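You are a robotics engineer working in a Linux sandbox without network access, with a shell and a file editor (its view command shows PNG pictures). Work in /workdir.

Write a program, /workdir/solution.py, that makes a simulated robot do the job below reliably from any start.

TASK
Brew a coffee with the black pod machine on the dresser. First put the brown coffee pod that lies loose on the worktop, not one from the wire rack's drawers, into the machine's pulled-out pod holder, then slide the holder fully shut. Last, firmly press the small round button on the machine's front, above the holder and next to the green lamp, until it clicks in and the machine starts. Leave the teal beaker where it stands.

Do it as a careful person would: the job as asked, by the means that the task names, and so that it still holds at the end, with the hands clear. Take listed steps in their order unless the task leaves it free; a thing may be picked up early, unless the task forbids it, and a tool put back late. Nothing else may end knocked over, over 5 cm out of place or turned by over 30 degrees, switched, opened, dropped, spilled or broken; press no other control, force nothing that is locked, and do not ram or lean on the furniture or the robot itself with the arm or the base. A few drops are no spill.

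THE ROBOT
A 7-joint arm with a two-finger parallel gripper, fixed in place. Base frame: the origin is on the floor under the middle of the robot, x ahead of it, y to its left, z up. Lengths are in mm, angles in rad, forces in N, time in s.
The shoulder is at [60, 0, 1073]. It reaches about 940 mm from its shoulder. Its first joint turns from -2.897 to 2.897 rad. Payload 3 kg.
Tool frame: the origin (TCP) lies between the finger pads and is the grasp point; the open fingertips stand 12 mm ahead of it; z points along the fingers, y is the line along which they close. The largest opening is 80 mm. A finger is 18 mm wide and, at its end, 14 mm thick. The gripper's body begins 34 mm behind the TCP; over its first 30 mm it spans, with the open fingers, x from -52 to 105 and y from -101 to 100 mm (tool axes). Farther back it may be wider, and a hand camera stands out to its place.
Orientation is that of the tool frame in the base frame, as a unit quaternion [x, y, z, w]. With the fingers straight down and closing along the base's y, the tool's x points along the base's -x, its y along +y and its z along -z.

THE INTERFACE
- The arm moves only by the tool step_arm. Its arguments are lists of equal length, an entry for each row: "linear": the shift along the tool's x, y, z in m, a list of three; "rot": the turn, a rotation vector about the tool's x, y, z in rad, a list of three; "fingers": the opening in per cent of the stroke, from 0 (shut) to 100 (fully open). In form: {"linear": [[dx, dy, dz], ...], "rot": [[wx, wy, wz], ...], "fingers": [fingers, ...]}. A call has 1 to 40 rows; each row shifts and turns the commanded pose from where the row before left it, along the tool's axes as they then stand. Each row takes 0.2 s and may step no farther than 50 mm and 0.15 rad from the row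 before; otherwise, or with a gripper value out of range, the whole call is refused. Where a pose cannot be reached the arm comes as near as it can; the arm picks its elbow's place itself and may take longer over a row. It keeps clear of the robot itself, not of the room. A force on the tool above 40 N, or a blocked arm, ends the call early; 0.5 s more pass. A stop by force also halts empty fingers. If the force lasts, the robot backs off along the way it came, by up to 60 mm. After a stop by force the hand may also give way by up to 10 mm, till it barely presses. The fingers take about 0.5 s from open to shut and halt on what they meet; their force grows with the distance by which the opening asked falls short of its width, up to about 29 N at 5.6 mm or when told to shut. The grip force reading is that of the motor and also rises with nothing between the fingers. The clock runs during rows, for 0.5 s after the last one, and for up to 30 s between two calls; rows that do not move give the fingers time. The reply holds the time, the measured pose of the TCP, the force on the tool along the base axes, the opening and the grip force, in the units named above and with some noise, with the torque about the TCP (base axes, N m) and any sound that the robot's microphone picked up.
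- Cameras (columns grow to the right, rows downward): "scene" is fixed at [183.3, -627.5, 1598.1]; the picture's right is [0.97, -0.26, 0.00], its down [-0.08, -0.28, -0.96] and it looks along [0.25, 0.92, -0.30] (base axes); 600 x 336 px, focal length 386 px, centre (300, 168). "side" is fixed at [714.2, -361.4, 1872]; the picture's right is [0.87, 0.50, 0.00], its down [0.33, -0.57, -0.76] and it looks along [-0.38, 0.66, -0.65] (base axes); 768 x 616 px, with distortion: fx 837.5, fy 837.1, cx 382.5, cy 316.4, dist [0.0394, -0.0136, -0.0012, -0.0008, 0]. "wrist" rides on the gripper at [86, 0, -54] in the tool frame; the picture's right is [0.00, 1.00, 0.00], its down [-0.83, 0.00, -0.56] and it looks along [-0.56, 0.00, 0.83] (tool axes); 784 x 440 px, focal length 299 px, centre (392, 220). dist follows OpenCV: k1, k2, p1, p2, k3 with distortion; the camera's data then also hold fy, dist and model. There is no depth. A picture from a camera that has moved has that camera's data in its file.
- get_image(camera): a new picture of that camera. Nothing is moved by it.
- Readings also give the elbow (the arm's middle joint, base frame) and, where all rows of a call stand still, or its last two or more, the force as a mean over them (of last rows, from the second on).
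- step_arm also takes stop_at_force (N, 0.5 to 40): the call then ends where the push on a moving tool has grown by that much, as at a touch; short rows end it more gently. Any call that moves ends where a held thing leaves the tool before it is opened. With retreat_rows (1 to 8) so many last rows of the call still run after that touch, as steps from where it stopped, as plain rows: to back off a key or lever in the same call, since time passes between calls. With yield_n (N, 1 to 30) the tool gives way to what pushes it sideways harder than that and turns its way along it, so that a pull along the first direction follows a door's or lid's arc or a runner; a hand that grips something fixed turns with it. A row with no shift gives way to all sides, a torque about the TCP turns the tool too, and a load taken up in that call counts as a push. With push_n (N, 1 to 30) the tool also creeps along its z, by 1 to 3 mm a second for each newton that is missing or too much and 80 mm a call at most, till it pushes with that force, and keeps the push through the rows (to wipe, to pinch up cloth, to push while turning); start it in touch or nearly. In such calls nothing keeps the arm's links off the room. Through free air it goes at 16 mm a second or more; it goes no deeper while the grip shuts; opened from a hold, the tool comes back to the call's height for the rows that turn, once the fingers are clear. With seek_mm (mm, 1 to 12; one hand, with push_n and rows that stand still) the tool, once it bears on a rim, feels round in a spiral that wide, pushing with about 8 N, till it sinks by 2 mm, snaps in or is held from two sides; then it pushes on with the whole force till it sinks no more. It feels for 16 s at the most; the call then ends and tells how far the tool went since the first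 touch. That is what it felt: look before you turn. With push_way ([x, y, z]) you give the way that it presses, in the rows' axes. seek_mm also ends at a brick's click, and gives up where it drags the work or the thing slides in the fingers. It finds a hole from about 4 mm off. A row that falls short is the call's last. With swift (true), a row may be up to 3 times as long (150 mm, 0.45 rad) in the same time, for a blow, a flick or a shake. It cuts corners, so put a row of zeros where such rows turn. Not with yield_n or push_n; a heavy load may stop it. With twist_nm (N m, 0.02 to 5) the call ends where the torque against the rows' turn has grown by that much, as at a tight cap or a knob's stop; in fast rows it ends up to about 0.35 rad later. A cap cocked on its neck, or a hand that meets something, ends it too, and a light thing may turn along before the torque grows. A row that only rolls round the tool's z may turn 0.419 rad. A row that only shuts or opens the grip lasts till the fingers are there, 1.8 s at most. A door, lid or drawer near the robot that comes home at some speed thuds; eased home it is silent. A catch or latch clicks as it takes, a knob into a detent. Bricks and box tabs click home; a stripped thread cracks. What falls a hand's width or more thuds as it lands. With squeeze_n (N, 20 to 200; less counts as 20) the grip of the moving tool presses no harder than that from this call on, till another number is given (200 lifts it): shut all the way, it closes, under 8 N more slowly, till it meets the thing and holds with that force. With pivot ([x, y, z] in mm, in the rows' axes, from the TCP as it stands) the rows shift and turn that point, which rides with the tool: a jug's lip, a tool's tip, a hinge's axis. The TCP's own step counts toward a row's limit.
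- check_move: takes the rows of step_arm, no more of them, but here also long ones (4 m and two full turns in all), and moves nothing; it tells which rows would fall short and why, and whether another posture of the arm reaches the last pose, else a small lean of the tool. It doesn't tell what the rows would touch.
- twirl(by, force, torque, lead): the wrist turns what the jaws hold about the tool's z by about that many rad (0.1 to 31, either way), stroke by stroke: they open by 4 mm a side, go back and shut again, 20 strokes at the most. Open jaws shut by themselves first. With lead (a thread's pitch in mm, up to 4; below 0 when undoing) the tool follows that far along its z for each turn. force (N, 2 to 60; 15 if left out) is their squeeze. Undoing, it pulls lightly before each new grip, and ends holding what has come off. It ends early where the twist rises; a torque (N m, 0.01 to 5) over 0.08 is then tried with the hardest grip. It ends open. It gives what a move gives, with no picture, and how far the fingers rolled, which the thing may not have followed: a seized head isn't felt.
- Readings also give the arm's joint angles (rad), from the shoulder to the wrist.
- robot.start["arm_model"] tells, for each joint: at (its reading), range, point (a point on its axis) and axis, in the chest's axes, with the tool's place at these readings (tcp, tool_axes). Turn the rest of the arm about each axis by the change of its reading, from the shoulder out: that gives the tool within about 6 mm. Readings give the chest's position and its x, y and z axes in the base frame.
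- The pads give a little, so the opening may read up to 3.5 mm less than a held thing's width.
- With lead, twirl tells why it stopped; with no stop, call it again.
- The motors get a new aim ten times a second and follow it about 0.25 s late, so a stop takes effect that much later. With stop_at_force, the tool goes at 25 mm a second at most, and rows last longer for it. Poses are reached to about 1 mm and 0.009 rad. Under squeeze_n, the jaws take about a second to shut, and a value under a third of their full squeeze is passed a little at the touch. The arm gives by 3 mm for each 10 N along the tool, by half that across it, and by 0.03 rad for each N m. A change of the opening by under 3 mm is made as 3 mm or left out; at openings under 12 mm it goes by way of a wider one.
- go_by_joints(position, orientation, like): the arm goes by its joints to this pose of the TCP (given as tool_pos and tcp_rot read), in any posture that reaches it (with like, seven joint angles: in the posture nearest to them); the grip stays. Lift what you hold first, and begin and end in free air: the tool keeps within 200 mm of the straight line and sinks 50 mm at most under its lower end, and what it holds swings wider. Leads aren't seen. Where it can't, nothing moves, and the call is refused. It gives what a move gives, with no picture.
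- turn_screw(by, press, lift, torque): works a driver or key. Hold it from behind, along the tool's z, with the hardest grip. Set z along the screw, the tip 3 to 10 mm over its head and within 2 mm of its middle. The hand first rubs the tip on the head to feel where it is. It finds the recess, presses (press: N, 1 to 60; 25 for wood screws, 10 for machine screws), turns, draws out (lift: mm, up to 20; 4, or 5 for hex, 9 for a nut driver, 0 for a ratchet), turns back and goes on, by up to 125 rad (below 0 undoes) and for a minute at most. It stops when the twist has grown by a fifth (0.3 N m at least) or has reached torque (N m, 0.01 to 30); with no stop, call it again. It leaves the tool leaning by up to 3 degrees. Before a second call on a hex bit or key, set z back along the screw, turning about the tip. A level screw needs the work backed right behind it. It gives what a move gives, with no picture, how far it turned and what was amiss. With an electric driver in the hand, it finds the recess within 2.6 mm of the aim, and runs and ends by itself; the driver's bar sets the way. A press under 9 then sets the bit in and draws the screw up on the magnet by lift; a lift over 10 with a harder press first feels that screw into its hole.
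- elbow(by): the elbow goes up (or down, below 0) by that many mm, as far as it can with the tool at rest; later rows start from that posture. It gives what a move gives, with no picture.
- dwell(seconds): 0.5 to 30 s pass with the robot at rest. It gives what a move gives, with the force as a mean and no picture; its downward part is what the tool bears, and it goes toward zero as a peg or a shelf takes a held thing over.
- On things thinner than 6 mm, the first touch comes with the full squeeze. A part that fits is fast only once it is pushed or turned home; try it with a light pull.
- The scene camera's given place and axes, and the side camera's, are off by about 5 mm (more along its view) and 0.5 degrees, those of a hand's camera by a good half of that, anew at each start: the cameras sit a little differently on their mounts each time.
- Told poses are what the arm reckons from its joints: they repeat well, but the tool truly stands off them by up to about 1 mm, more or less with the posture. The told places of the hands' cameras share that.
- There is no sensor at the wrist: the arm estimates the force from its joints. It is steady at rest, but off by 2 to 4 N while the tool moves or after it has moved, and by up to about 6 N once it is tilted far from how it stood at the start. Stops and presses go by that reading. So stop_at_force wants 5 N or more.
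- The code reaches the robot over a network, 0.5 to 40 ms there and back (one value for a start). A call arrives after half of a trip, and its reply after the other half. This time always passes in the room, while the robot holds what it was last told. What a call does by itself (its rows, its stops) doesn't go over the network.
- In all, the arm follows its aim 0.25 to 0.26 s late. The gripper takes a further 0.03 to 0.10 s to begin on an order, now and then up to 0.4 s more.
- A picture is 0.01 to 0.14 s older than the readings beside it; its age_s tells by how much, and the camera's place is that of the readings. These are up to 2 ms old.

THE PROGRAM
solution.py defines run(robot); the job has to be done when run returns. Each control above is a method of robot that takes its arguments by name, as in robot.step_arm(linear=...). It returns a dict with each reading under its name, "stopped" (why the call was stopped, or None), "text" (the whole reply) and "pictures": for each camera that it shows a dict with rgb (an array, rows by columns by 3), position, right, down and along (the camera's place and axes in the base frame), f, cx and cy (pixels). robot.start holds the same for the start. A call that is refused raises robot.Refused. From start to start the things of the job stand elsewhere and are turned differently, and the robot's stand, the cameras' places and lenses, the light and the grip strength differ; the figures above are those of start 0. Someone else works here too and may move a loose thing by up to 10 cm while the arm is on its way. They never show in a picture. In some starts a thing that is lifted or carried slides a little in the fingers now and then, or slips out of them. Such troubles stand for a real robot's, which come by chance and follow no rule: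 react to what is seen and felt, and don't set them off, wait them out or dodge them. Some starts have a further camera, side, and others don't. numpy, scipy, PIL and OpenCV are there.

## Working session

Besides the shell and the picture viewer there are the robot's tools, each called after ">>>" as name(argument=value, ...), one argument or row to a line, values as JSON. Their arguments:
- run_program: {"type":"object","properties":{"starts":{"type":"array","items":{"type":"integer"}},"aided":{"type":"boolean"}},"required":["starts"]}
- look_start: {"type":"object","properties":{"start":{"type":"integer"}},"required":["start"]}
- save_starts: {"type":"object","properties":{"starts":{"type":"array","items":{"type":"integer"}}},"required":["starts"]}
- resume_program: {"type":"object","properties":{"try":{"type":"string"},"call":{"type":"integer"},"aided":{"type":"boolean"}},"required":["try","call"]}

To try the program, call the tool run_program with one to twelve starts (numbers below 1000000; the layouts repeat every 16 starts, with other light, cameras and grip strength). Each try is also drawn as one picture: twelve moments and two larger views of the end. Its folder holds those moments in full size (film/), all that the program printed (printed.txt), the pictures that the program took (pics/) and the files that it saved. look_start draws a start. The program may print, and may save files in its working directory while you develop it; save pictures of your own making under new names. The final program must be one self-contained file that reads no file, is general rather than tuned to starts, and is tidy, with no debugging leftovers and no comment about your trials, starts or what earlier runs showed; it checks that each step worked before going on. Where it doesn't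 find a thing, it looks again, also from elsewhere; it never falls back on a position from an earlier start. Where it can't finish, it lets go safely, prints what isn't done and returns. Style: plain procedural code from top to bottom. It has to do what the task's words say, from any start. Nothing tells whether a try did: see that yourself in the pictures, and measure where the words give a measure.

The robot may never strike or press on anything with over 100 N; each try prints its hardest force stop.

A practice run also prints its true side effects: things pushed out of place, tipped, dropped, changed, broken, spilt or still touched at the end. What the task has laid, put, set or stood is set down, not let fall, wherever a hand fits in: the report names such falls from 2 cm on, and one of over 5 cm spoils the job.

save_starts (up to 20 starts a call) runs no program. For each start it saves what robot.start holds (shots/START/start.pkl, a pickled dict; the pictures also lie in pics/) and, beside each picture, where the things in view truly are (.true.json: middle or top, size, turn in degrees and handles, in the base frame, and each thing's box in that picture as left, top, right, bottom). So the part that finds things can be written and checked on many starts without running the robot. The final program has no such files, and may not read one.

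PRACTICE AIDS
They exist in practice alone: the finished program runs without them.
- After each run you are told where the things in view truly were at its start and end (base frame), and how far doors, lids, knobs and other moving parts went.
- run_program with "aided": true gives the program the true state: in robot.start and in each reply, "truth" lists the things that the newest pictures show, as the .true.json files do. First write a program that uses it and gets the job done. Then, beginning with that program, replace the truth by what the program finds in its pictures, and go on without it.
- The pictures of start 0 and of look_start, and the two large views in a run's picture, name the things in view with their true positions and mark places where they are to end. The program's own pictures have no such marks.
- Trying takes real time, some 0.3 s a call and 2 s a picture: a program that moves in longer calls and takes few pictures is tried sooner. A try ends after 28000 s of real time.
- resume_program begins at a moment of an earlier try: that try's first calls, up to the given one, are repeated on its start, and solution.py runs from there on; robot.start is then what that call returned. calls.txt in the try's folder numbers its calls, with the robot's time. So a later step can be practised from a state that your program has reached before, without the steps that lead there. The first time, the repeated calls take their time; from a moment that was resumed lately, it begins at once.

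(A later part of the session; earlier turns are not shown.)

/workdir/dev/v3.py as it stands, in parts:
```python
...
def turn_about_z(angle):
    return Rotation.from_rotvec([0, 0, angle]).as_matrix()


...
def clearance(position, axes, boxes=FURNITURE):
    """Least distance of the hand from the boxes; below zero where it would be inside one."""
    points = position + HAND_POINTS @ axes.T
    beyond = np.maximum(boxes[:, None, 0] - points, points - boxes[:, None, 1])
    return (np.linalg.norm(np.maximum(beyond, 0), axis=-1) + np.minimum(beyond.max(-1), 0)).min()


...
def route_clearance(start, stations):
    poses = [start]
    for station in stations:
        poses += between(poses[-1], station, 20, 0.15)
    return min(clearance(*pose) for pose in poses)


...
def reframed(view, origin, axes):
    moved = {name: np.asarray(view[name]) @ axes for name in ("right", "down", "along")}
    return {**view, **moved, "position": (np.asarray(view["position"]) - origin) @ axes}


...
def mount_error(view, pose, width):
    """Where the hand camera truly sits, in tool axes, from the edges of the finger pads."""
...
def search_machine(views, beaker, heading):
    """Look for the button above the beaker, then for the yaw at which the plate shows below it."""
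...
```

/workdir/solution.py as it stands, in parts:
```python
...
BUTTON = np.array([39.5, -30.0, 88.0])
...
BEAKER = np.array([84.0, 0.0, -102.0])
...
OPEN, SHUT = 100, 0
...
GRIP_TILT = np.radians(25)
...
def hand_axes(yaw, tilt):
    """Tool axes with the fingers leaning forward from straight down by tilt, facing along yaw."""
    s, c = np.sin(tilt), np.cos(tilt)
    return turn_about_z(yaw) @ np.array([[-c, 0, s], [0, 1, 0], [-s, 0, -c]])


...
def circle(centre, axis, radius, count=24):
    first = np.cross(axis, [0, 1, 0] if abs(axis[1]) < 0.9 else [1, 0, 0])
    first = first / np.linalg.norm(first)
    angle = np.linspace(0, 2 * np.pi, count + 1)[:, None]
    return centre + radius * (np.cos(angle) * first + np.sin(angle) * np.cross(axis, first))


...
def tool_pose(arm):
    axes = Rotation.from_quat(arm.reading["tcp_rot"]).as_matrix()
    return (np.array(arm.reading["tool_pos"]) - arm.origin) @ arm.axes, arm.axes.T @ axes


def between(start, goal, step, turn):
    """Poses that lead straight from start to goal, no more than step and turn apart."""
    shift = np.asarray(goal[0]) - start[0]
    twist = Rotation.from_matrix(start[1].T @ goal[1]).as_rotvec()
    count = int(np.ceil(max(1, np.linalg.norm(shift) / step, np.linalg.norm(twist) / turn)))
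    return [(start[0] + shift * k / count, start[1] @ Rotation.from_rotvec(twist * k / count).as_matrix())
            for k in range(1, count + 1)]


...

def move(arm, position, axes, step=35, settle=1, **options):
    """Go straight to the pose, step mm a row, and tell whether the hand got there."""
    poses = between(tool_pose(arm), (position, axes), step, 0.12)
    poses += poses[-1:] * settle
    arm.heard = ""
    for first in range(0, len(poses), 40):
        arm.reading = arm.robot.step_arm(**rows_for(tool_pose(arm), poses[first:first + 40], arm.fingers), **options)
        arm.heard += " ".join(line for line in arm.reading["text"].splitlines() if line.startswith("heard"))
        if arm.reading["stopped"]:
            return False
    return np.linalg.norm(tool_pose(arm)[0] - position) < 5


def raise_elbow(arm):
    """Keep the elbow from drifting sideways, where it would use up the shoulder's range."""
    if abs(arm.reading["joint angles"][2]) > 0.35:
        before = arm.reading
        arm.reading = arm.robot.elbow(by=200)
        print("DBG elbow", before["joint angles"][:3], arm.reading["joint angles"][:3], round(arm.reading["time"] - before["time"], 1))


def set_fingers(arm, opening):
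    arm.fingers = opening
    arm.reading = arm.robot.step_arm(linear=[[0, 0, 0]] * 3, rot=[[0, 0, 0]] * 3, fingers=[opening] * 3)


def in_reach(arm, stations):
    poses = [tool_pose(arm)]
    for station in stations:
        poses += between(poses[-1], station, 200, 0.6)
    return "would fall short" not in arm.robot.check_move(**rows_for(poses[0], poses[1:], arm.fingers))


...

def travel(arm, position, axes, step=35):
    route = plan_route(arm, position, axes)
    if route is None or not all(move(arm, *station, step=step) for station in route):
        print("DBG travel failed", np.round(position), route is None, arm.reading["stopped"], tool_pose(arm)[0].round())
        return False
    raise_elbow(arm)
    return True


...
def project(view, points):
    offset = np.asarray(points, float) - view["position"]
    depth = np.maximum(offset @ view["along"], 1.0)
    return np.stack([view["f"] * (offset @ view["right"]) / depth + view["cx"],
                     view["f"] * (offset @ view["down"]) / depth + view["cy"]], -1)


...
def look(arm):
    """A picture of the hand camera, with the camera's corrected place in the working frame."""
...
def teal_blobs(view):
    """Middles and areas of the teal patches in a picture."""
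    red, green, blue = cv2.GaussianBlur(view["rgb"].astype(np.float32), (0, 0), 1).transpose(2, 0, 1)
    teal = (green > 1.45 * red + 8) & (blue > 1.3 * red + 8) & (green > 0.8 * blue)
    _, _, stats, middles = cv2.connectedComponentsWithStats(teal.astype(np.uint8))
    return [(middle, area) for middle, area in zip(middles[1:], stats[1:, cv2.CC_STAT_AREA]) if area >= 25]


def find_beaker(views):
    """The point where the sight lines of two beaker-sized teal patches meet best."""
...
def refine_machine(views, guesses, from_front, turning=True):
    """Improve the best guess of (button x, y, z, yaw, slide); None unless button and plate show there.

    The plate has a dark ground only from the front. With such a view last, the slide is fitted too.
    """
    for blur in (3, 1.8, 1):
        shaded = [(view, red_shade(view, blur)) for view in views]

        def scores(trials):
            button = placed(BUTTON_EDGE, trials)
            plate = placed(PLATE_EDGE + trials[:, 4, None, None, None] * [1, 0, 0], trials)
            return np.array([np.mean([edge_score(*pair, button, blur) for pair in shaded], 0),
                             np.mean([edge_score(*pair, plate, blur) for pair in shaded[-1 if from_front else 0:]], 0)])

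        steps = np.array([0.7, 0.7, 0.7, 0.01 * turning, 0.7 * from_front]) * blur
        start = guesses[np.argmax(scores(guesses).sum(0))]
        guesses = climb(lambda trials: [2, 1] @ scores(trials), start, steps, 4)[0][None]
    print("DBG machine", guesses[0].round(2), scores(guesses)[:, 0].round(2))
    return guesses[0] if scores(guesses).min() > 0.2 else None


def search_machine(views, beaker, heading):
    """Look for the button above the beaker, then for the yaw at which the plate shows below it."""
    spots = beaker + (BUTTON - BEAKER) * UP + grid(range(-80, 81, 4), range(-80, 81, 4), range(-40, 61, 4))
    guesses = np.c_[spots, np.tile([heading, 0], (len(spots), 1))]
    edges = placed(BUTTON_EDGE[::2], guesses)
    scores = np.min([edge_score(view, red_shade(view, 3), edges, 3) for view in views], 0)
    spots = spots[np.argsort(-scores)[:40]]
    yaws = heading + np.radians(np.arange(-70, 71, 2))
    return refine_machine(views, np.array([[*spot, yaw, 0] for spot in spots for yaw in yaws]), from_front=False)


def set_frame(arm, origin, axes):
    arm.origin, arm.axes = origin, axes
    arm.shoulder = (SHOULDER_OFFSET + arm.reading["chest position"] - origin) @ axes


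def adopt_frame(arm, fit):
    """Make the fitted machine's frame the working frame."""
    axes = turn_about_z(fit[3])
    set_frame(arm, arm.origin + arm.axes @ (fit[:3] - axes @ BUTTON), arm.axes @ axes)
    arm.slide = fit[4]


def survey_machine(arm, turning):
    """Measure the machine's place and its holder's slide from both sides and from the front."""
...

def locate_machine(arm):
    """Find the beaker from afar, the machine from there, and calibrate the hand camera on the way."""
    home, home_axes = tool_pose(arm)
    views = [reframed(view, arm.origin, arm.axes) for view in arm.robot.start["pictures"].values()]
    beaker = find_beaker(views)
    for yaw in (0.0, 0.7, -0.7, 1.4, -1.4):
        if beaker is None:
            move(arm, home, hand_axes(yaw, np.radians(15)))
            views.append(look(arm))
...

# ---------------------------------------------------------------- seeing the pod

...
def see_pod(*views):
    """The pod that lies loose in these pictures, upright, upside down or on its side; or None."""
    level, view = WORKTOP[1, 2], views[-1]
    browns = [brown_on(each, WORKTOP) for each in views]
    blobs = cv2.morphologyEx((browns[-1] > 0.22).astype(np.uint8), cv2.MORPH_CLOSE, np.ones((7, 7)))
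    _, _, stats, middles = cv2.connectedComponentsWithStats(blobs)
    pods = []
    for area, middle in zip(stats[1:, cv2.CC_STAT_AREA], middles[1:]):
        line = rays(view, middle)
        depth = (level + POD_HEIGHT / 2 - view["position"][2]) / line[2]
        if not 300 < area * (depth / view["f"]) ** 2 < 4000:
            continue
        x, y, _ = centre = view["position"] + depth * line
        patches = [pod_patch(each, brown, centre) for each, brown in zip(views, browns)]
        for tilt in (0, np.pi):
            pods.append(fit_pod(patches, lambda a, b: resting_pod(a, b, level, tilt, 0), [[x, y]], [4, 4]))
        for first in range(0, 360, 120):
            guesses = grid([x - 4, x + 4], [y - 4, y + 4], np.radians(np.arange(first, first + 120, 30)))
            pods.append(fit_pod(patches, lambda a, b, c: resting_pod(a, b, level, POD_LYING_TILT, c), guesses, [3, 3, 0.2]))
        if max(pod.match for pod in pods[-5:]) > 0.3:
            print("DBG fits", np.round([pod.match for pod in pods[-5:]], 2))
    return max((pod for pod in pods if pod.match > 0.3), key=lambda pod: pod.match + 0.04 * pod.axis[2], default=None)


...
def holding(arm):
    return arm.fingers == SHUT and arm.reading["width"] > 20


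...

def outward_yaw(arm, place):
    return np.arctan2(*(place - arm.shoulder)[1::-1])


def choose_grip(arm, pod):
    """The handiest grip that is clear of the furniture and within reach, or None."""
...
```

View /workdir/runs/011_start102/film.png

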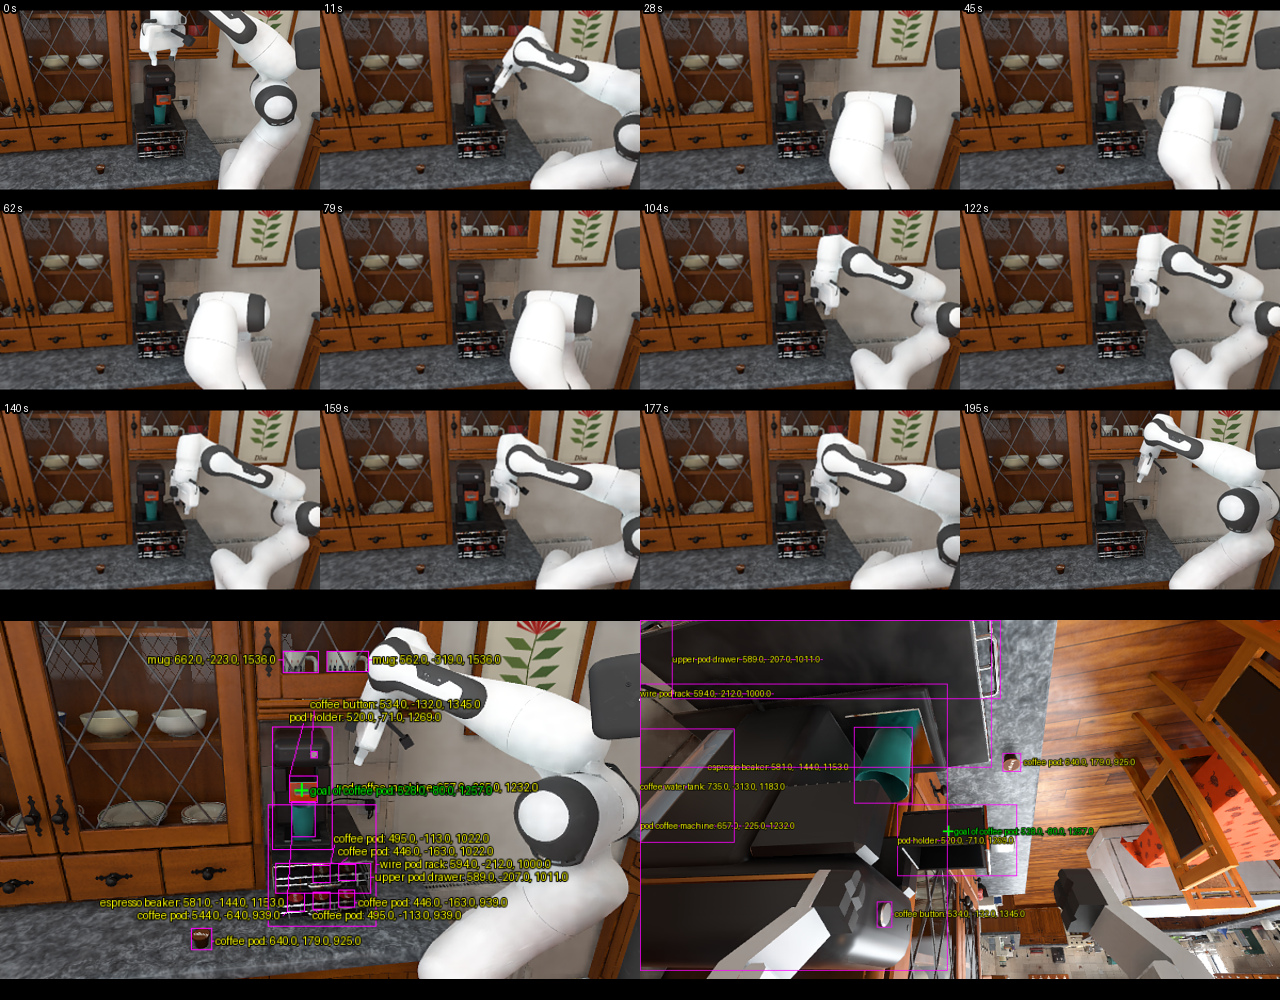

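```bash
cd /workdir && ls runs/011_start102/pics | head -20; cat dev/mont.py | head -50; cat runs/011_start102/pics/000_wrist.json | head -c 600
```

```text
000_scene.json
000_scene.png
000_side.json
000_side.png
000_wrist.json
000_wrist.png
002_wrist.json
002_wrist.png
004_wrist.json
004_wrist.png
007_wrist.json
007_wrist.png
010_wrist.json
010_wrist.png
014_wrist.json
014_wrist.png
020_wrist.json
020_wrist.png
025_wrist.json
025_wrist.png
import pickle,glob,sys,numpy as np,cv2
def views(s):
    f=sorted(glob.glob(f'/workdir/runs/00[45]_start{s}/views.pkl'))
    return pickle.load(open(f[0],'rb')) if f else []
def grid(ims,n):
    while len(ims)%n: ims.append(np.zeros_like(ims[0]))
    return np.vstack([np.hstack(ims[i:i+n]) for i in range(0,len(ims),n)])
def save(name,im): cv2.imwrite('/workdir/'+name,np.ascontiguousarray(im[...,::-1]))
if __name__=='__main__':
    s=int(sys.argv[1]); tags=sys.argv[2].split(',')
    V={t:p for t,p,_,_ in views(s)}
    save('c1.png',grid([V[t]['rgb'][::-1,::-1] for t in tags],2))
{"position": [233.7, 101.3, 1540.1], "right": [-0.0001, 1.0, 0.0003], "down": [0.8265, -0.0001, 0.563], "along": [0.563, 0.0002, -0.8265], "f": 299.0, "cx": 392.0, "cy": 220.0, "age_s": 0.031}
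```

```bash
cd /workdir && cat > dev/runio.py <<'EOF'
import json, glob, cv2, numpy as np, sys
sys.path.insert(0,'/workdir')
def load(path):
    v=json.load(open(path.replace('.png','.json')))
    v['rgb']=cv2.imread(path)[...,::-1].copy()
    for k in ('position','right','down','along'): v[k]=np.array(v[k],float)
    return v
def pics(run): return sorted(glob.glob(f'/workdir/runs/{run}/pics/*.png'))
def montage(ims,n,name,size=(640,360)):
    ims=[cv2.resize(np.ascontiguousarray(i),size,interpolation=cv2.INTER_AREA) for i in ims]
    while len(ims)%n: ims.append(np.zeros_like(ims[0]))
    cv2.imwrite('/workdir/'+name,np.vstack([np.hstack(ims[i:i+n]) for i in range(0,len(ims),n)])[...,::-1])
EOF
cat > dev/t17.py <<'EOF'
from runio import *
import solution as S
P=pics('011_start102')
V=[load(p) for p in P[:5]]
for v in V: print([(m.round(),a) for m,a in S.teal_blobs(v)])
print(S.find_beaker(V[:3]))
ims=[]
for v in V:
    im=v['rgb'].copy()
    for m,a in S.teal_blobs(v): cv2.circle(im,tuple(int(x) for x in m),12,(255,0,0),1)
    p=S.project(v,[516,-134,1154]); cv2.drawMarker(im,tuple(int(x) for x in p),(255,255,0))
    p=S.project(v,[465,-126,1344]); cv2.drawMarker(im,tuple(int(x) for x in p),(0,255,0))
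    ims.append(im)
montage(ims,2,'c1.png',(784,440))
EOF
cd dev && python3 t17.py
```

```text
[(array([298., 195.]), np.int32(746))]
[(array([557., 498.]), np.int32(43)), (array([564., 568.]), np.int32(1992))]
[(array([261., 199.]), np.int32(392))]
[(array([396., 221.]), np.int32(3349))]
[(array([394., 221.]), np.int32(3299))]
[ 507.46514601 -136.32565784 1070.61009734]
```

View /workdir/c1.png

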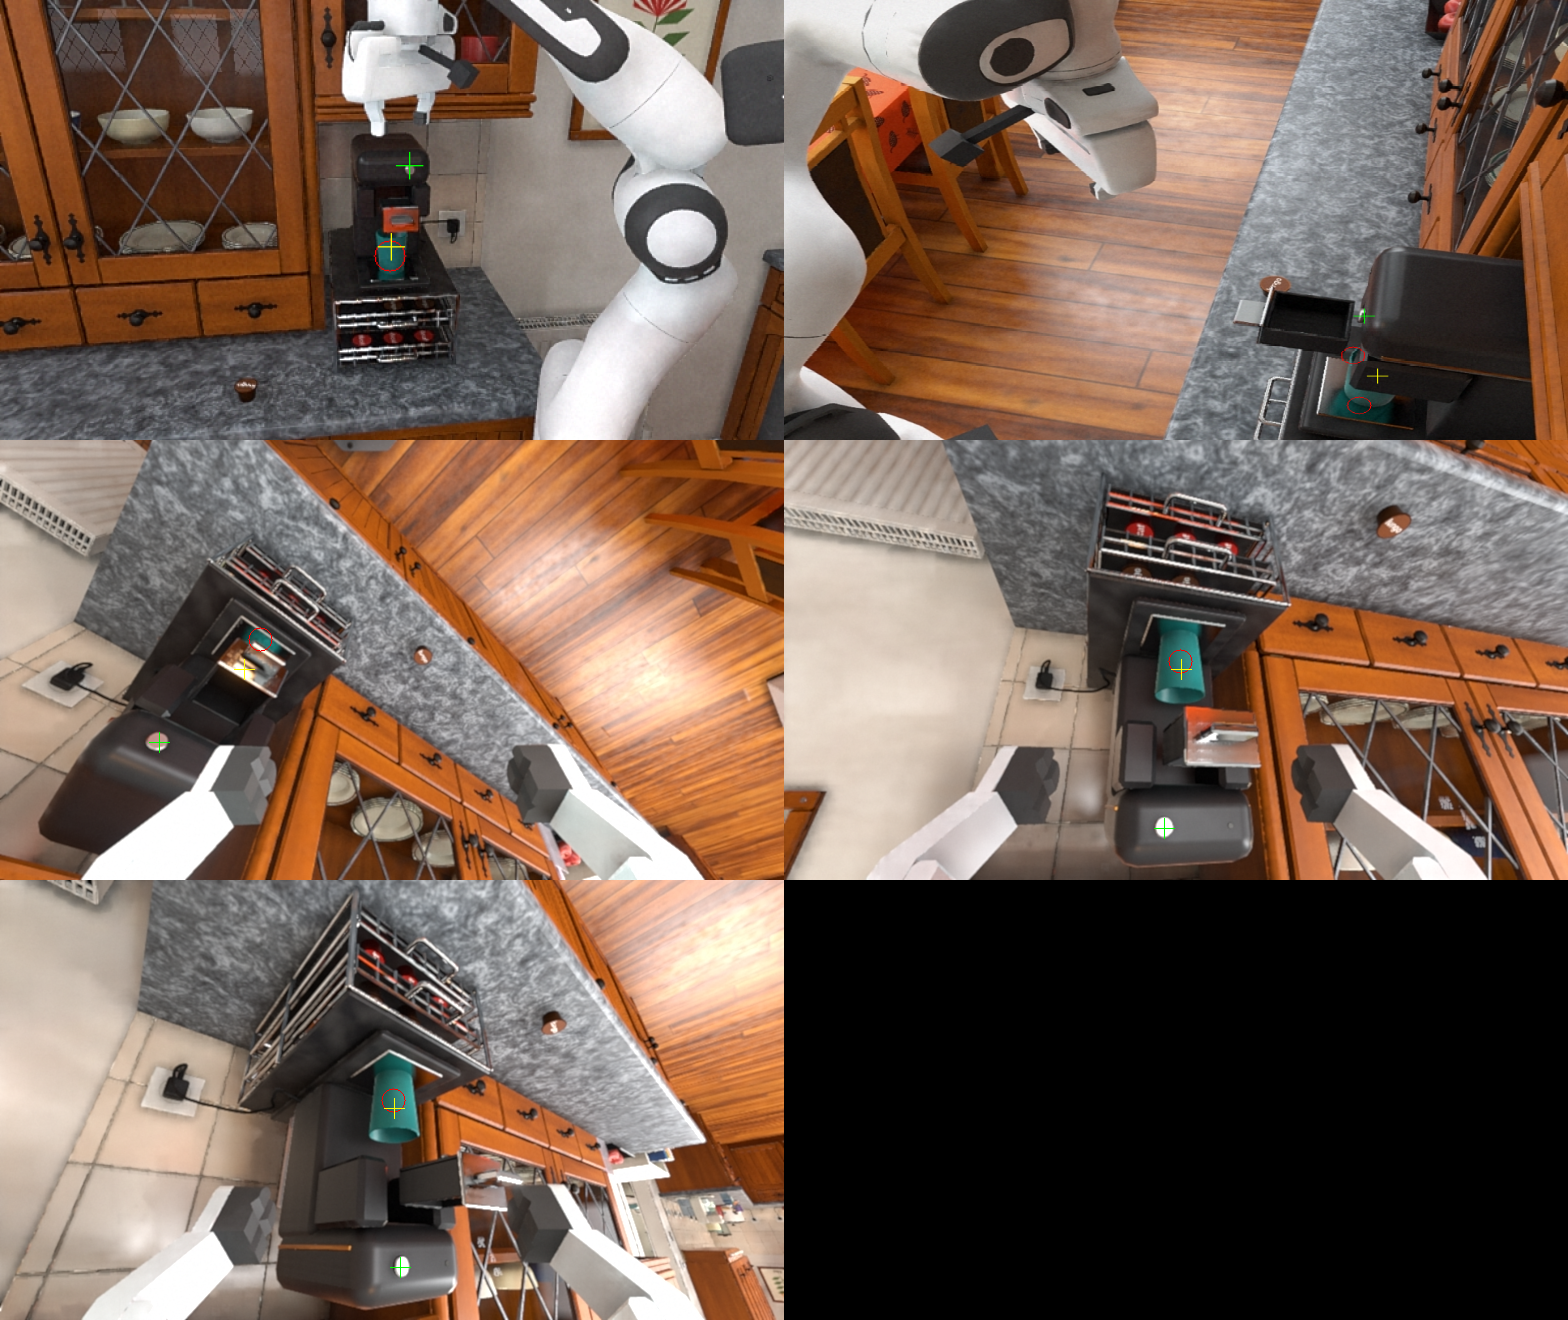

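>>> save_starts(
  starts=[1000,1001,1002,1003,1004,1005,1006,1007,1008,1009,1010,1011,1012,1013,1014,1015,1016,1017,1018,1019],
)

```text
shots/1000: start.pkl, pics/000_scene.true.json, pics/000_wrist.true.json, pics/000_side.true.json
shots/1001: start.pkl, pics/000_scene.true.json, pics/000_wrist.true.json, pics/000_side.true.json
shots/1002: start.pkl, pics/000_scene.true.json, pics/000_wrist.true.json, pics/000_side.true.json
shots/1003: start.pkl, pics/000_scene.true.json, pics/000_wrist.true.json, pics/000_side.true.json
shots/1004: start.pkl, pics/000_scene.true.json, pics/000_wrist.true.json, pics/000_side.true.json
shots/1005: start.pkl, pics/000_scene.true.json, pics/000_wrist.true.json, pics/000_side.true.json
shots/1006: start.pkl, pics/000_scene.true.json, pics/000_wrist.true.json, pics/000_side.true.json
shots/1007: start.pkl, pics/000_scene.true.json, pics/000_wrist.true.json, pics/000_side.true.json
shots/1008: start.pkl, pics/000_scene.true.json, pics/000_wrist.true.json, pics/000_side.true.json
shots/1009: start.pkl, pics/000_scene.true.json, pics/000_wrist.true.json, pics/000_side.true.json
shots/1010: start.pkl, pics/000_scene.true.json, pics/000_wrist.true.json, pics/000_side.true.json
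shots/1011: start.pkl, pics/000_scene.true.json, pics/000_wrist.true.json, pics/000_side.true.json
shots/1012: start.pkl, pics/000_scene.true.json, pics/000_wrist.true.json, pics/000_side.true.json
shots/1013: start.pkl, pics/000_scene.true.json, pics/000_wrist.true.json, pics/000_side.true.json
shots/1014: start.pkl, pics/000_scene.true.json, pics/000_wrist.true.json, pics/000_side.true.json
shots/1015: start.pkl, pics/000_scene.true.json, pics/000_wrist.true.json, pics/000_side.true.json
shots/1016: start.pkl, pics/000_scene.true.json, pics/000_wrist.true.json, pics/000_side.true.json
shots/1017: start.pkl, pics/000_scene.true.json, pics/000_wrist.true.json, pics/000_side.true.json
shots/1018: start.pkl, pics/000_scene.true.json, pics/000_wrist.true.json, pics/000_side.true.json
shots/1019: start.pkl, pics/000_scene.true.json, pics/000_wrist.true.json, pics/000_side.true.json
```

>>> save_starts(
  starts=[1020,1021,1022,1023,1024,1025,1026,1027,1028,1029,1030,1031,1032,1033,1034,1035,1036,1037,1038,1039],
)

```text
shots/1020: start.pkl, pics/000_scene.true.json, pics/000_wrist.true.json, pics/000_side.true.json
shots/1021: start.pkl, pics/000_scene.true.json, pics/000_wrist.true.json, pics/000_side.true.json
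shots/1022: start.pkl, pics/000_scene.true.json, pics/000_wrist.true.json, pics/000_side.true.json
shots/1023: start.pkl, pics/000_scene.true.json, pics/000_wrist.true.json, pics/000_side.true.json
shots/1024: start.pkl, pics/000_scene.true.json, pics/000_wrist.true.json, pics/000_side.true.json
shots/1025: start.pkl, pics/000_scene.true.json, pics/000_wrist.true.json, pics/000_side.true.json
shots/1026: start.pkl, pics/000_scene.true.json, pics/000_wrist.true.json, pics/000_side.true.json
shots/1027: start.pkl, pics/000_scene.true.json, pics/000_wrist.true.json, pics/000_side.true.json
shots/1028: start.pkl, pics/000_scene.true.json, pics/000_wrist.true.json, pics/000_side.true.json
shots/1029: start.pkl, pics/000_scene.true.json, pics/000_wrist.true.json, pics/000_side.true.json
shots/1030: start.pkl, pics/000_scene.true.json, pics/000_wrist.true.json, pics/000_side.true.json
shots/1031: start.pkl, pics/000_scene.true.json, pics/000_wrist.true.json, pics/000_side.true.json
shots/1032: start.pkl, pics/000_scene.true.json, pics/000_wrist.true.json, pics/000_side.true.json
shots/1033: start.pkl, pics/000_scene.true.json, pics/000_wrist.true.json, pics/000_side.true.json
shots/1034: start.pkl, pics/000_scene.true.json, pics/000_wrist.true.json, pics/000_side.true.json
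shots/1035: start.pkl, pics/000_scene.true.json, pics/000_wrist.true.json, pics/000_side.true.json
shots/1036: start.pkl, pics/000_scene.true.json, pics/000_wrist.true.json, pics/000_side.true.json
shots/1037: start.pkl, pics/000_scene.true.json, pics/000_wrist.true.json, pics/000_side.true.json
shots/1038: start.pkl, pics/000_scene.true.json, pics/000_wrist.true.json, pics/000_side.true.json
shots/1039: start.pkl, pics/000_scene.true.json, pics/000_wrist.true.json, pics/000_side.true.json
```

>>> save_starts(
  starts=[1040,1041,1042,1043,1044,1045,1046,1047,1048,1049,1050,1051,1052,1053,1054,1055,1056,1057,1058,1059],
)

```text
shots/1040: start.pkl, pics/000_scene.true.json, pics/000_wrist.true.json, pics/000_side.true.json
shots/1041: start.pkl, pics/000_scene.true.json, pics/000_wrist.true.json, pics/000_side.true.json
shots/1042: start.pkl, pics/000_scene.true.json, pics/000_wrist.true.json, pics/000_side.true.json
shots/1043: start.pkl, pics/000_scene.true.json, pics/000_wrist.true.json, pics/000_side.true.json
shots/1044: start.pkl, pics/000_scene.true.json, pics/000_wrist.true.json, pics/000_side.true.json
shots/1045: start.pkl, pics/000_scene.true.json, pics/000_wrist.true.json, pics/000_side.true.json
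shots/1046: start.pkl, pics/000_scene.true.json, pics/000_wrist.true.json, pics/000_side.true.json
shots/1047: start.pkl, pics/000_scene.true.json, pics/000_wrist.true.json, pics/000_side.true.json
shots/1048: start.pkl, pics/000_scene.true.json, pics/000_wrist.true.json, pics/000_side.true.json
shots/1049: start.pkl, pics/000_scene.true.json, pics/000_wrist.true.json, pics/000_side.true.json
shots/1050: start.pkl, pics/000_scene.true.json, pics/000_wrist.true.json, pics/000_side.true.json
shots/1051: start.pkl, pics/000_scene.true.json, pics/000_wrist.true.json, pics/000_side.true.json
shots/1052: start.pkl, pics/000_scene.true.json, pics/000_wrist.true.json, pics/000_side.true.json
shots/1053: start.pkl, pics/000_scene.true.json, pics/000_wrist.true.json, pics/000_side.true.json
shots/1054: start.pkl, pics/000_scene.true.json, pics/000_wrist.true.json, pics/000_side.true.json
shots/1055: start.pkl, pics/000_scene.true.json, pics/000_wrist.true.json, pics/000_side.true.json
shots/1056: start.pkl, pics/000_scene.true.json, pics/000_wrist.true.json, pics/000_side.true.json
shots/1057: start.pkl, pics/000_scene.true.json, pics/000_wrist.true.json, pics/000_side.true.json
shots/1058: start.pkl, pics/000_scene.true.json, pics/000_wrist.true.json, pics/000_side.true.json
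shots/1059: start.pkl, pics/000_scene.true.json, pics/000_wrist.true.json, pics/000_side.true.json
```

>>> save_starts(
  starts=[1060,1061,1062,1063,1064,1065,1066,1067,1068,1069,1070,1071,1072,1073,1074,1075,1076,1077,1078,1079],
)

```text
shots/1060: start.pkl, pics/000_scene.true.json, pics/000_wrist.true.json, pics/000_side.true.json
shots/1061: start.pkl, pics/000_scene.true.json, pics/000_wrist.true.json, pics/000_side.true.json
shots/1062: start.pkl, pics/000_scene.true.json, pics/000_wrist.true.json, pics/000_side.true.json
shots/1063: start.pkl, pics/000_scene.true.json, pics/000_wrist.true.json, pics/000_side.true.json
shots/1064: start.pkl, pics/000_scene.true.json, pics/000_wrist.true.json, pics/000_side.true.json
shots/1065: start.pkl, pics/000_scene.true.json, pics/000_wrist.true.json, pics/000_side.true.json
shots/1066: start.pkl, pics/000_scene.true.json, pics/000_wrist.true.json, pics/000_side.true.json
shots/1067: start.pkl, pics/000_scene.true.json, pics/000_wrist.true.json, pics/000_side.true.json
shots/1068: start.pkl, pics/000_scene.true.json, pics/000_wrist.true.json, pics/000_side.true.json
shots/1069: start.pkl, pics/000_scene.true.json, pics/000_wrist.true.json, pics/000_side.true.json
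shots/1070: start.pkl, pics/000_scene.true.json, pics/000_wrist.true.json, pics/000_side.true.json
shots/1071: start.pkl, pics/000_scene.true.json, pics/000_wrist.true.json, pics/000_side.true.json
shots/1072: start.pkl, pics/000_scene.true.json, pics/000_wrist.true.json, pics/000_side.true.json
shots/1073: start.pkl, pics/000_scene.true.json, pics/000_wrist.true.json, pics/000_side.true.json
shots/1074: start.pkl, pics/000_scene.true.json, pics/000_wrist.true.json, pics/000_side.true.json
shots/1075: start.pkl, pics/000_scene.true.json, pics/000_wrist.true.json, pics/000_side.true.json
shots/1076: start.pkl, pics/000_scene.true.json, pics/000_wrist.true.json, pics/000_side.true.json
shots/1077: start.pkl, pics/000_scene.true.json, pics/000_wrist.true.json, pics/000_side.true.json
shots/1078: start.pkl, pics/000_scene.true.json, pics/000_wrist.true.json, pics/000_side.true.json
shots/1079: start.pkl, pics/000_scene.true.json, pics/000_wrist.true.json, pics/000_side.true.json
```

```bash
cd /workdir/dev && cat > t18.py <<'EOF'
from runio import *
import pickle, os, solution as S
def truth(s):
    things={}
    for f in glob.glob(f'/workdir/shots/{s}/pics/*.true.json'):
        for t in json.load(open(f))['things']: things[t['name']]=t
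    h=things['coffee machine holder']; yaw=np.radians(h['yaw']+180)
    return np.array(h['top']), S.turn_about_z(yaw)
if __name__=='__main__':
  for s in sorted(int(d) for d in os.listdir('/workdir/shots')):
    st=pickle.load(open(f'/workdir/shots/{s}/start.pkl','rb'))
    try: o,R=truth(s)
    except KeyError: o,R=truth(s%16)
    V={k:S.reframed(v,np.zeros(3),np.eye(3)) for k,v in st['pictures'].items()}
    out=[]
    for names in (['scene','wrist','side'],['scene','wrist']):
        b=S.find_beaker([V[n] for n in names if n in V])
        out.append(None if b is None else ((b-o)@R-S.BEAKER).round().astype(int).tolist())
    if any(x is None or np.linalg.norm(x)>30 for x in out): print(s,s%16,out,{k:[int(a) for m,a in S.teal_blobs(v)] for k,v in V.items()})
EOF
python3 t18.py
```

```text
1 1 [[-2, 3, -33], [-20, 5, -7]] {'scene': [1868], 'wrist': [824], 'side': [863]}
4 4 [[-36, 4, -8], [-36, 4, -8]] {'scene': [852], 'wrist': [719], 'side': [1772]}
5 5 [[-4, -6, 0], [-61, 1, 13]] {'scene': [44, 594], 'wrist': [876], 'side': [1201]}
6 6 [[-1, 3, -42], [-9, 5, -17]] {'scene': [1245], 'wrist': [1139], 'side': [952]}
7 7 [[12, 9, -26], [8, 9, -25]] {'scene': [1171], 'wrist': [1204], 'side': [1801, 215, 1637]}
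13 13 [[2, -2, -40], [-13, 8, -20]] {'scene': [614], 'wrist': [1332], 'side': [982]}
1000 8 [[-4, -1, -45], None] {'scene': [1070], 'wrist': [817], 'side': [856]}
1004 12 [[-17, 25, 21], [-17, 12, 4]] {'scene': [337], 'wrist': [1324], 'side': [1445]}
1005 13 [[5, -15, -39], [-1, -14, -12]] {'scene': [437], 'wrist': [1309], 'side': [991]}
1010 2 [[-16, -5, -34], [-77, 9, 31]] {'scene': [539], 'wrist': [801], 'side': [2709]}
1012 4 [[-24, -22, 2], [7, 15, -17]] {'scene': [28, 1235], 'wrist': [869], 'side': [35, 2441]}
1013 5 [[4, 11, -33], [2, 1, -4]] {'scene': [453], 'wrist': [1671], 'side': [888]}
1017 9 [[-9, -9, -42], [-1, -3, -20]] {'scene': [533], 'wrist': [531], 'side': [3009]}
1018 10 [[-2, 5, -38], [-10, 7, -6]] {'scene': [551], 'wrist': [705], 'side': [4608]}
1021 13 [[0, -12, -54], [-29, -9, -4]] {'scene': [602], 'wrist': [825], 'side': [839]}
1023 15 [[5, -2, -32], [10, 0, -18]] {'scene': [551], 'wrist': [1141], 'side': [3370]}
1025 1 [[-11, -5, -29], [-12, -3, -11]] {'scene': [334], 'wrist': [853], 'side': [4228]}
1026 2 [[-8, 2, -6], [-52, 5, 1]] {'scene': [564], 'wrist': [494, 59], 'side': [1056]}
1030 6 [[-12, 13, -10], [6, -5, -29]] {'scene': [595], 'wrist': [982], 'side': [1420]}
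1033 9 [[-1, -7, -2], None] {'scene': [1345], 'wrist': [454], 'side': [2887, 149, 2574]}
1037 13 [[-5, -2, -31], [-9, -7, -9]] {'scene': [617], 'wrist': [1495], 'side': [1135]}
1042 2 [[-9, -3, -63], [-16, 1, -18]] {'scene': [1430], 'wrist': [503], 'side': [2291]}
1044 4 [[4, 14, -6], [-38, 12, -3]] {'scene': [140, 310, 25], 'wrist': [615], 'side': [35, 4120]}
1046 6 [[-1, 4, -37], [-13, -6, -5]] {'scene': [613], 'wrist': [1591], 'side': [1770]}
1052 12 [[5, 11, -25], None] {'scene': [638], 'wrist': [], 'side': [1991, 3162]}
1055 15 [[-3, -8, -34], [-11, 0, -7]] {'scene': [577], 'wrist': [956], 'side': [2994]}
1062 6 [[-9, 19, -9], [-77, 12, 21]] {'scene': [733], 'wrist': [638], 'side': [1025]}
1073 1 [[-2, 0, -37], [-6, 0, -12]] {'scene': [337], 'wrist': [814], 'side': [808]}
1077 5 [[-11, 12, -10], [16, 2, -28]] {'scene': [53, 617], 'wrist': [1790], 'side': [1454]}
1079 7 [[3, -7, -33], [-14, 5, -10]] {'scene': [33, 27, 33, 711], 'wrist': [1461], 'side': [3080]}
```

```bash
cd /workdir/dev && cat > t19.py <<'EOF'
from t18 import *
import re,time
def tool_from(v):
    y=v['right']; 
    # camera axes in tool: down (-0.8265,0,-0.563), along (-0.563,0,0.8265)
    x=-0.8265*v['down']-0.563*v['along']; z=-0.563*v['down']+0.8265*v['along']
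    R=np.c_[x,y,z]; return v['position']-R@[86,0,-54],R
if __name__=='__main__':
  for run in sorted(glob.glob(sys.argv[1])):
    run=os.path.basename(run); s=int(run.split('start')[1])
    o,R=truth(s%16)
    P=[p for p in pics(run) if 'wrist' in p][1:3]
    V=[load(p) for p in P]
    for v in V:
        pose=tool_from(v); sh,q=S.mount_error(v,pose,80); v['position']=v['position']+pose[1]@sh
    b=S.find_beaker(V)
    t=time.time()
    head=np.arctan2(b[1],b[0]-60)
    fit=S.search_machine(V,b,head)
    pb=fit[:3]+S.turn_about_z(fit[3])@(S.BEAKER-S.BUTTON)
    print(run,((b-o)@R-S.BEAKER).round(),'fit err',((fit[:3]-o)@R-S.BUTTON).round(1),round(np.degrees(fit[3]-np.arctan2(R[1,0],R[0,0])),1),'beaker vs fit',((b-pb)@R).round(),round(time.time()-t,1))
EOF
python3 t19.py '/workdir/runs/011_*'
```

```text
DBG machine [7.6123e+02 1.8128e+02 1.3421e+03 7.7000e-01 0.0000e+00] [0.78 0.34]
011_start100 [ -3.   4. -13.] fit err [ 1.2 -0.4 -1.9] -0.8 beaker vs fit [ -4.   5. -11.] 0.5
DBG machine [ 5.36320e+02 -1.95500e+02  1.34106e+03 -7.80000e-01  0.00000e+00] [0.8  0.66]
011_start101 [ -6.  -2. -16.] fit err [ 1.4  0.9 -2.9] 0.5 beaker vs fit [ -7.  -4. -13.] 0.5
DBG machine [ 4.64350e+02 -1.25080e+02  1.34107e+03 -7.60000e-01  0.00000e+00] [0.7  0.52]
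011_start102 [  1.  -0. -12.] fit err [ 1.1 -0.2 -2.9] 1.4 beaker vs fit [  1.  -1. -10.] 0.5
DBG machine [ 6.6586e+02 -3.1085e+02  1.3437e+03 -2.0000e-02  0.0000e+00] [0.78 0.38]
011_start103 [ -3.   3. -13.] fit err [ 0.4 -0.8 -0.3] -1.1 beaker vs fit [ -4.   5. -12.] 0.5
DBG machine [5.47960e+02 4.64750e+02 1.34307e+03 7.90000e-01 0.00000e+00] [0.8  0.63]
011_start104 [ 14.   3. -35.] fit err [ 0.6  0.9 -0.9] 0.2 beaker vs fit [ 14.   2. -34.] 0.5
DBG machine [ 5.35290e+02 -5.49950e+02  1.34217e+03 -8.00000e-01  0.00000e+00] [0.82 0.62]
011_start105 [ 11.   2. -29.] fit err [ 2.4 -0.2 -1.8] -1.0 beaker vs fit [  8.   3. -27.] 0.6
DBG machine [ 7.66610e+02 -5.94300e+01  1.34078e+03 -1.00000e-02  0.00000e+00] [0.74 0.59]
011_start106 [ 10.   2. -36.] fit err [ 1.1  0.6 -3.2] -0.7 beaker vs fit [  9.   2. -32.] 0.6
DBG machine [6.18590e+02 2.53180e+02 1.34274e+03 7.80000e-01 0.00000e+00] [0.73 0.49]
011_start107 [ -3.   5. -20.] fit err [ 0.6  1.4 -1.3] -0.6 beaker vs fit [ -3.   4. -18.] 0.6
DBG machine [5.48960e+02 5.35190e+02 1.34275e+03 7.90000e-01 0.00000e+00] [0.79 0.48]
011_start108 [ 11.   2. -32.] fit err [ 0.9 -0.2 -1.3] 0.3 beaker vs fit [ 10.   2. -31.] 0.6
DBG machine [ 5.37100e+02 -1.24730e+02  1.34136e+03 -7.70000e-01  0.00000e+00] [0.73 0.48]
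011_start109 [ -0.  -0. -16.] fit err [ 2.1  1.3 -2.6] 0.6 beaker vs fit [ -2.  -2. -13.] 0.5
DBG machine [ 341.52 -516.08 1342.14   -1.55    0.  ] [0.74 0.54]
011_start110 [ -2.  -1. -14.] fit err [ 0.6  1.5 -1.9] 1.3 beaker vs fit [ -2.  -3. -12.] 0.5
DBG machine [ 7.67500e+02 -5.89300e+01  1.34283e+03 -1.00000e-02  0.00000e+00] [0.79 0.59]
011_start111 [ 10.   4. -26.] fit err [ 2.   1.1 -1.2] -0.6 beaker vs fit [  8.   3. -25.] 0.6
```

```bash
cd /workdir && python3 - <<'EOF'
s = open('solution.py').read()

def rep(a, b):
    global s
    assert s.count(a) == 1, (a, s.count(a))
    s = s.replace(a, b)

def cut(first, last, new):
    global s
    i, j = s.index(first), s.index(last)
    s = s[:i] + new + s[j:]

rep('''    return guesses[0] if scores(guesses).min() > 0.2 else None
''', '''    button_score, plate_score = scores(guesses)[:, 0]
    return guesses[0] if button_score > 0.55 and plate_score > (0.45 if from_front else 0.2) else None
''')
rep('''range(-40, 61, 4))''', '''range(-20, 69, 4))''')
rep('''    spots = spots[np.argsort(-scores)[:40]]
    yaws = heading + np.radians(np.arange(-70, 71, 2))
    return refine_machine(views, np.array([[*spot, yaw, 0] for spot in spots for yaw in yaws]), from_front=False)
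''', '''    guesses = [[*spot, yaw, 0] for spot in spots[np.argsort(-scores)[:40]] for yaw in heading + np.radians(np.arange(-70, 71, 2))
               if np.linalg.norm((spot + turn_about_z(yaw) @ (BEAKER - BUTTON) - beaker)[:2]) < 30]
    return refine_machine(views, np.array(guesses), from_front=False) if guesses else None
''')
cut('def locate_machine(arm):', '# ---------------------------------------------------------------- seeing the pod', '''def calibrated_look(arm):
    """Measure from the finger pads where the hand camera sits, and give the picture with that place."""
    view, pose = look(arm), tool_pose(arm)
    shift, quality = mount_error(view, pose, arm.reading["width"])
    print("DBG mount", shift.round(1), round(quality, 2))
    if quality > 0.5:
        arm.mount = arm.mount + shift
        view["position"] = view["position"] + pose[1] @ shift
    return view


def sight_beaker(arm):
    """The beaker's rough place, from the first pictures or else from a look round."""
    home = tool_pose(arm)[0]
    views = [reframed(view, arm.origin, arm.axes) for view in arm.robot.start["pictures"].values()]
    beaker = find_beaker(views)
    for yaw in (0.0, 0.6, -0.6, 1.2, -1.2):
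        if beaker is None:
            move(arm, home, hand_axes(np.arctan2(home[1], home[0]) + yaw, np.radians(20)))
            views.append(look(arm))
            beaker = find_beaker(views)
    return beaker


def locate_machine(arm):
    """Go toward the beaker and find the machine above it, from further sides if need be."""
    beaker = sight_beaker(arm)
    if beaker is None:
        return False
    for swings in ((-0.22, 0.22), (0.25, -0.15), (-0.2, -0.55), (0.2, 0.55)):
        heading, views = outward_yaw(arm, beaker), []
        for swing in swings:
            place = beaker + turn_about_z(heading + swing) @ [-270, 0, 270]
            move(arm, place, hand_axes(heading + swing, np.radians(30)))
            raise_elbow(arm)
            views.append(calibrated_look(arm))
        nearer = find_beaker(views)
        if nearer is None:
            continue
        beaker = nearer
        fit = search_machine(views, beaker, heading)
        if fit is not None:
            adopt_frame(arm, fit)
            if survey_machine(arm, turning=True):
                return True
            set_frame(arm, np.zeros(3), np.eye(3))
    return False


''')
rep('''def outward_yaw(arm, place):
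    return np.arctan2(*(place - arm.shoulder)[1::-1])


''', '')
rep('''def between(start, goal, step, turn):''', '''def outward_yaw(arm, place):
    return np.arctan2(*(place - arm.shoulder)[1::-1])


def between(start, goal, step, turn):''')
rep('def move(arm, position, axes, step=35,', 'def move(arm, position, axes, step=28,')
rep('def travel(arm, position, axes, step=35)', 'def travel(arm, position, axes, step=28)')
rep('''        print("DBG elbow", before["joint angles"][:3], arm.reading["joint angles"][:3], round(arm.reading["time"] - before["time"], 1))
''', '')
rep('''        before = arm.reading
''', '')
rep('''        if max(pod.match for pod in pods[-5:]) > 0.3:
            print("DBG fits", np.round([pod.match for pod in pods[-5:]], 2))
''', '')
open('solution.py','w').write(s)
EOF
cp solution.py main.py
cd dev && python3 t19.py '/workdir/runs/011_*' | grep -v DBG | cut -c1-120; python3 - <<'EOF'
import pickle
for s in (1000,1033,1052):
    st=pickle.load(open(f'/workdir/shots/{s}/start.pkl','rb')); print(st['tool_pos'],st['tcp_rot'],st['joint angles'])
EOF
```

```text
011_start100 [ -3.   4. -13.] fit err [ 1.2 -0.4 -1.9] -0.8 beaker vs fit [ -4.   5. -11.] 0.5
011_start101 [ -6.  -2. -16.] fit err [ 1.4  0.9 -2.9] 0.5 beaker vs fit [ -7.  -4. -13.] 0.4
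011_start102 [  1.  -0. -12.] fit err [ 1.1 -0.2 -2.9] 1.4 beaker vs fit [  1.  -1. -10.] 0.4
011_start103 [ -3.   3. -13.] fit err [ 0.4 -0.8 -0.3] -1.1 beaker vs fit [ -4.   5. -12.] 0.4
011_start104 [ 14.   3. -35.] fit err [ 0.6  0.9 -0.9] 0.2 beaker vs fit [ 14.   2. -34.] 0.4
011_start105 [ 11.   2. -29.] fit err [ 2.4 -0.2 -1.8] -1.0 beaker vs fit [  8.   3. -27.] 0.4
011_start106 [ 10.   2. -36.] fit err [ 1.1  0.6 -3.2] -0.7 beaker vs fit [  9.   2. -32.] 0.4
011_start107 [ -3.   5. -20.] fit err [ 0.6  1.4 -1.3] -0.6 beaker vs fit [ -3.   4. -18.] 0.4
011_start108 [ 11.   2. -32.] fit err [ 0.9 -0.2 -1.3] 0.3 beaker vs fit [ 10.   2. -31.] 0.5
011_start109 [ -0.  -0. -16.] fit err [ 2.1  1.3 -2.6] 0.6 beaker vs fit [ -2.  -2. -13.] 0.4
011_start110 [ -2.  -1. -14.] fit err [ 0.6  1.5 -1.9] 1.3 beaker vs fit [ -2.  -3. -12.] 0.4
011_start111 [ 10.   4. -26.] fit err [ 2.   1.1 -1.2] -0.6 beaker vs fit [  8.   3. -25.] 0.5
[185.6, 279.9, 1486.8] [0.0, 1.0, 0.0, -0.001] [0.965, -0.377, 0.105, 1.299, 0.049, 2.218, 1.091]
[160.1, -295.8, 1486.8] [-0.001, 1.0, 0.0, 0.0] [-1.047, -0.363, -0.115, 1.286, -0.051, 2.215, -1.185]
[572.2, -32.5, 1306.1] [0.0, 1.0, 0.0, 0.0] [0.035, -0.101, -0.091, 1.58, -0.009, 1.663, -0.056]
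```

```bash
cd /workdir/dev && cat > t20.py <<'EOF'
from t18 import *
from types import SimpleNamespace
from scipy.spatial.transform import Rotation
for s in sorted(int(d) for d in os.listdir('/workdir/shots')):
    st=pickle.load(open(f'/workdir/shots/{s}/start.pkl','rb'))
    o,R=truth(s%16)
    arm=SimpleNamespace(reading=st); S.set_frame(arm,o,R)
    start=S.tool_pose(arm)
    V=[S.reframed(v,np.zeros(3),np.eye(3)) for k,v in st['pictures'].items()]
    b=S.find_beaker(V); head=np.arctan2(b[1],b[0]-60)
    st_=[(((b+S.turn_about_z(head+sw)@[-270,0,270])-o)@R, R.T@S.hand_axes(head+sw,np.radians(30))) for sw in (-0.22,0.22)]
    c=S.route_clearance(arm,start,st_)
    home=np.array(st['tool_pos'])
    lr=[(start[0],R.T@S.hand_axes(np.arctan2(home[1],home[0])+y,np.radians(20))) for y in (0,.6,-.6,1.2,-1.2)]
    c2=S.route_clearance(arm,start,lr)
    if c<70 or c2<70 or home[2]<1480: print(s,s%16,start[0].round(),round(S.clearance(arm,*start)),round(c),round(c2))
EOF
python3 t20.py
```

```text
1052 12 [-345. -448.   50.] 395 131 370
```

```bash
cd /workdir && cat > dev/drop.py <<'EOF'


# ---- DEV HARNESS
import random
_carry = carry_to_holder
_count = [0]
def _truth(arm):
    out = []
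    for cam in ("scene", "side"):
        try: r = arm.robot.get_image(camera=cam)
        except Exception: continue
        for t in r.get("truth", []):
            if t["name"] == "coffee pod":
                c = (np.array(t["centre"]) - arm.origin) @ arm.axes
                if not (abs(c[1]) < 115 and c[0] > 20 and -330 < c[2] < -200):
                    out.append((c.round(), t.get("tilt")))
    return out[:1]

def carry_to_holder(arm):
    _count[0] += 1
    if _count[0] > 5:
        return _carry(arm)
    axes = hand_axes(0, GRIP_TILT)
    x, y = random.choice([(50, 265), (50, 330), (85, 290)])
    h = random.choice([120, 200, 280, 360, 430])
    if not in_reach(arm, [(np.array([x, y, -346. + h]), axes)]): h = 200
    travel(arm, [x, y, -271], axes, step=20)
    travel(arm, [x, y, -346 + h], axes, step=20)
    if holding(arm):
        set_fingers(arm, OPEN)
        arm.robot.dwell(seconds=3)
        print("DROP", x, y, h, _truth(arm))
    return False

_load = load_pod
def load_pod(arm):
    return _load(arm) or _load(arm)
EOF
cat main.py dev/drop.py > solution.py; python3 -c "import solution"
```

```text
(no output)
```

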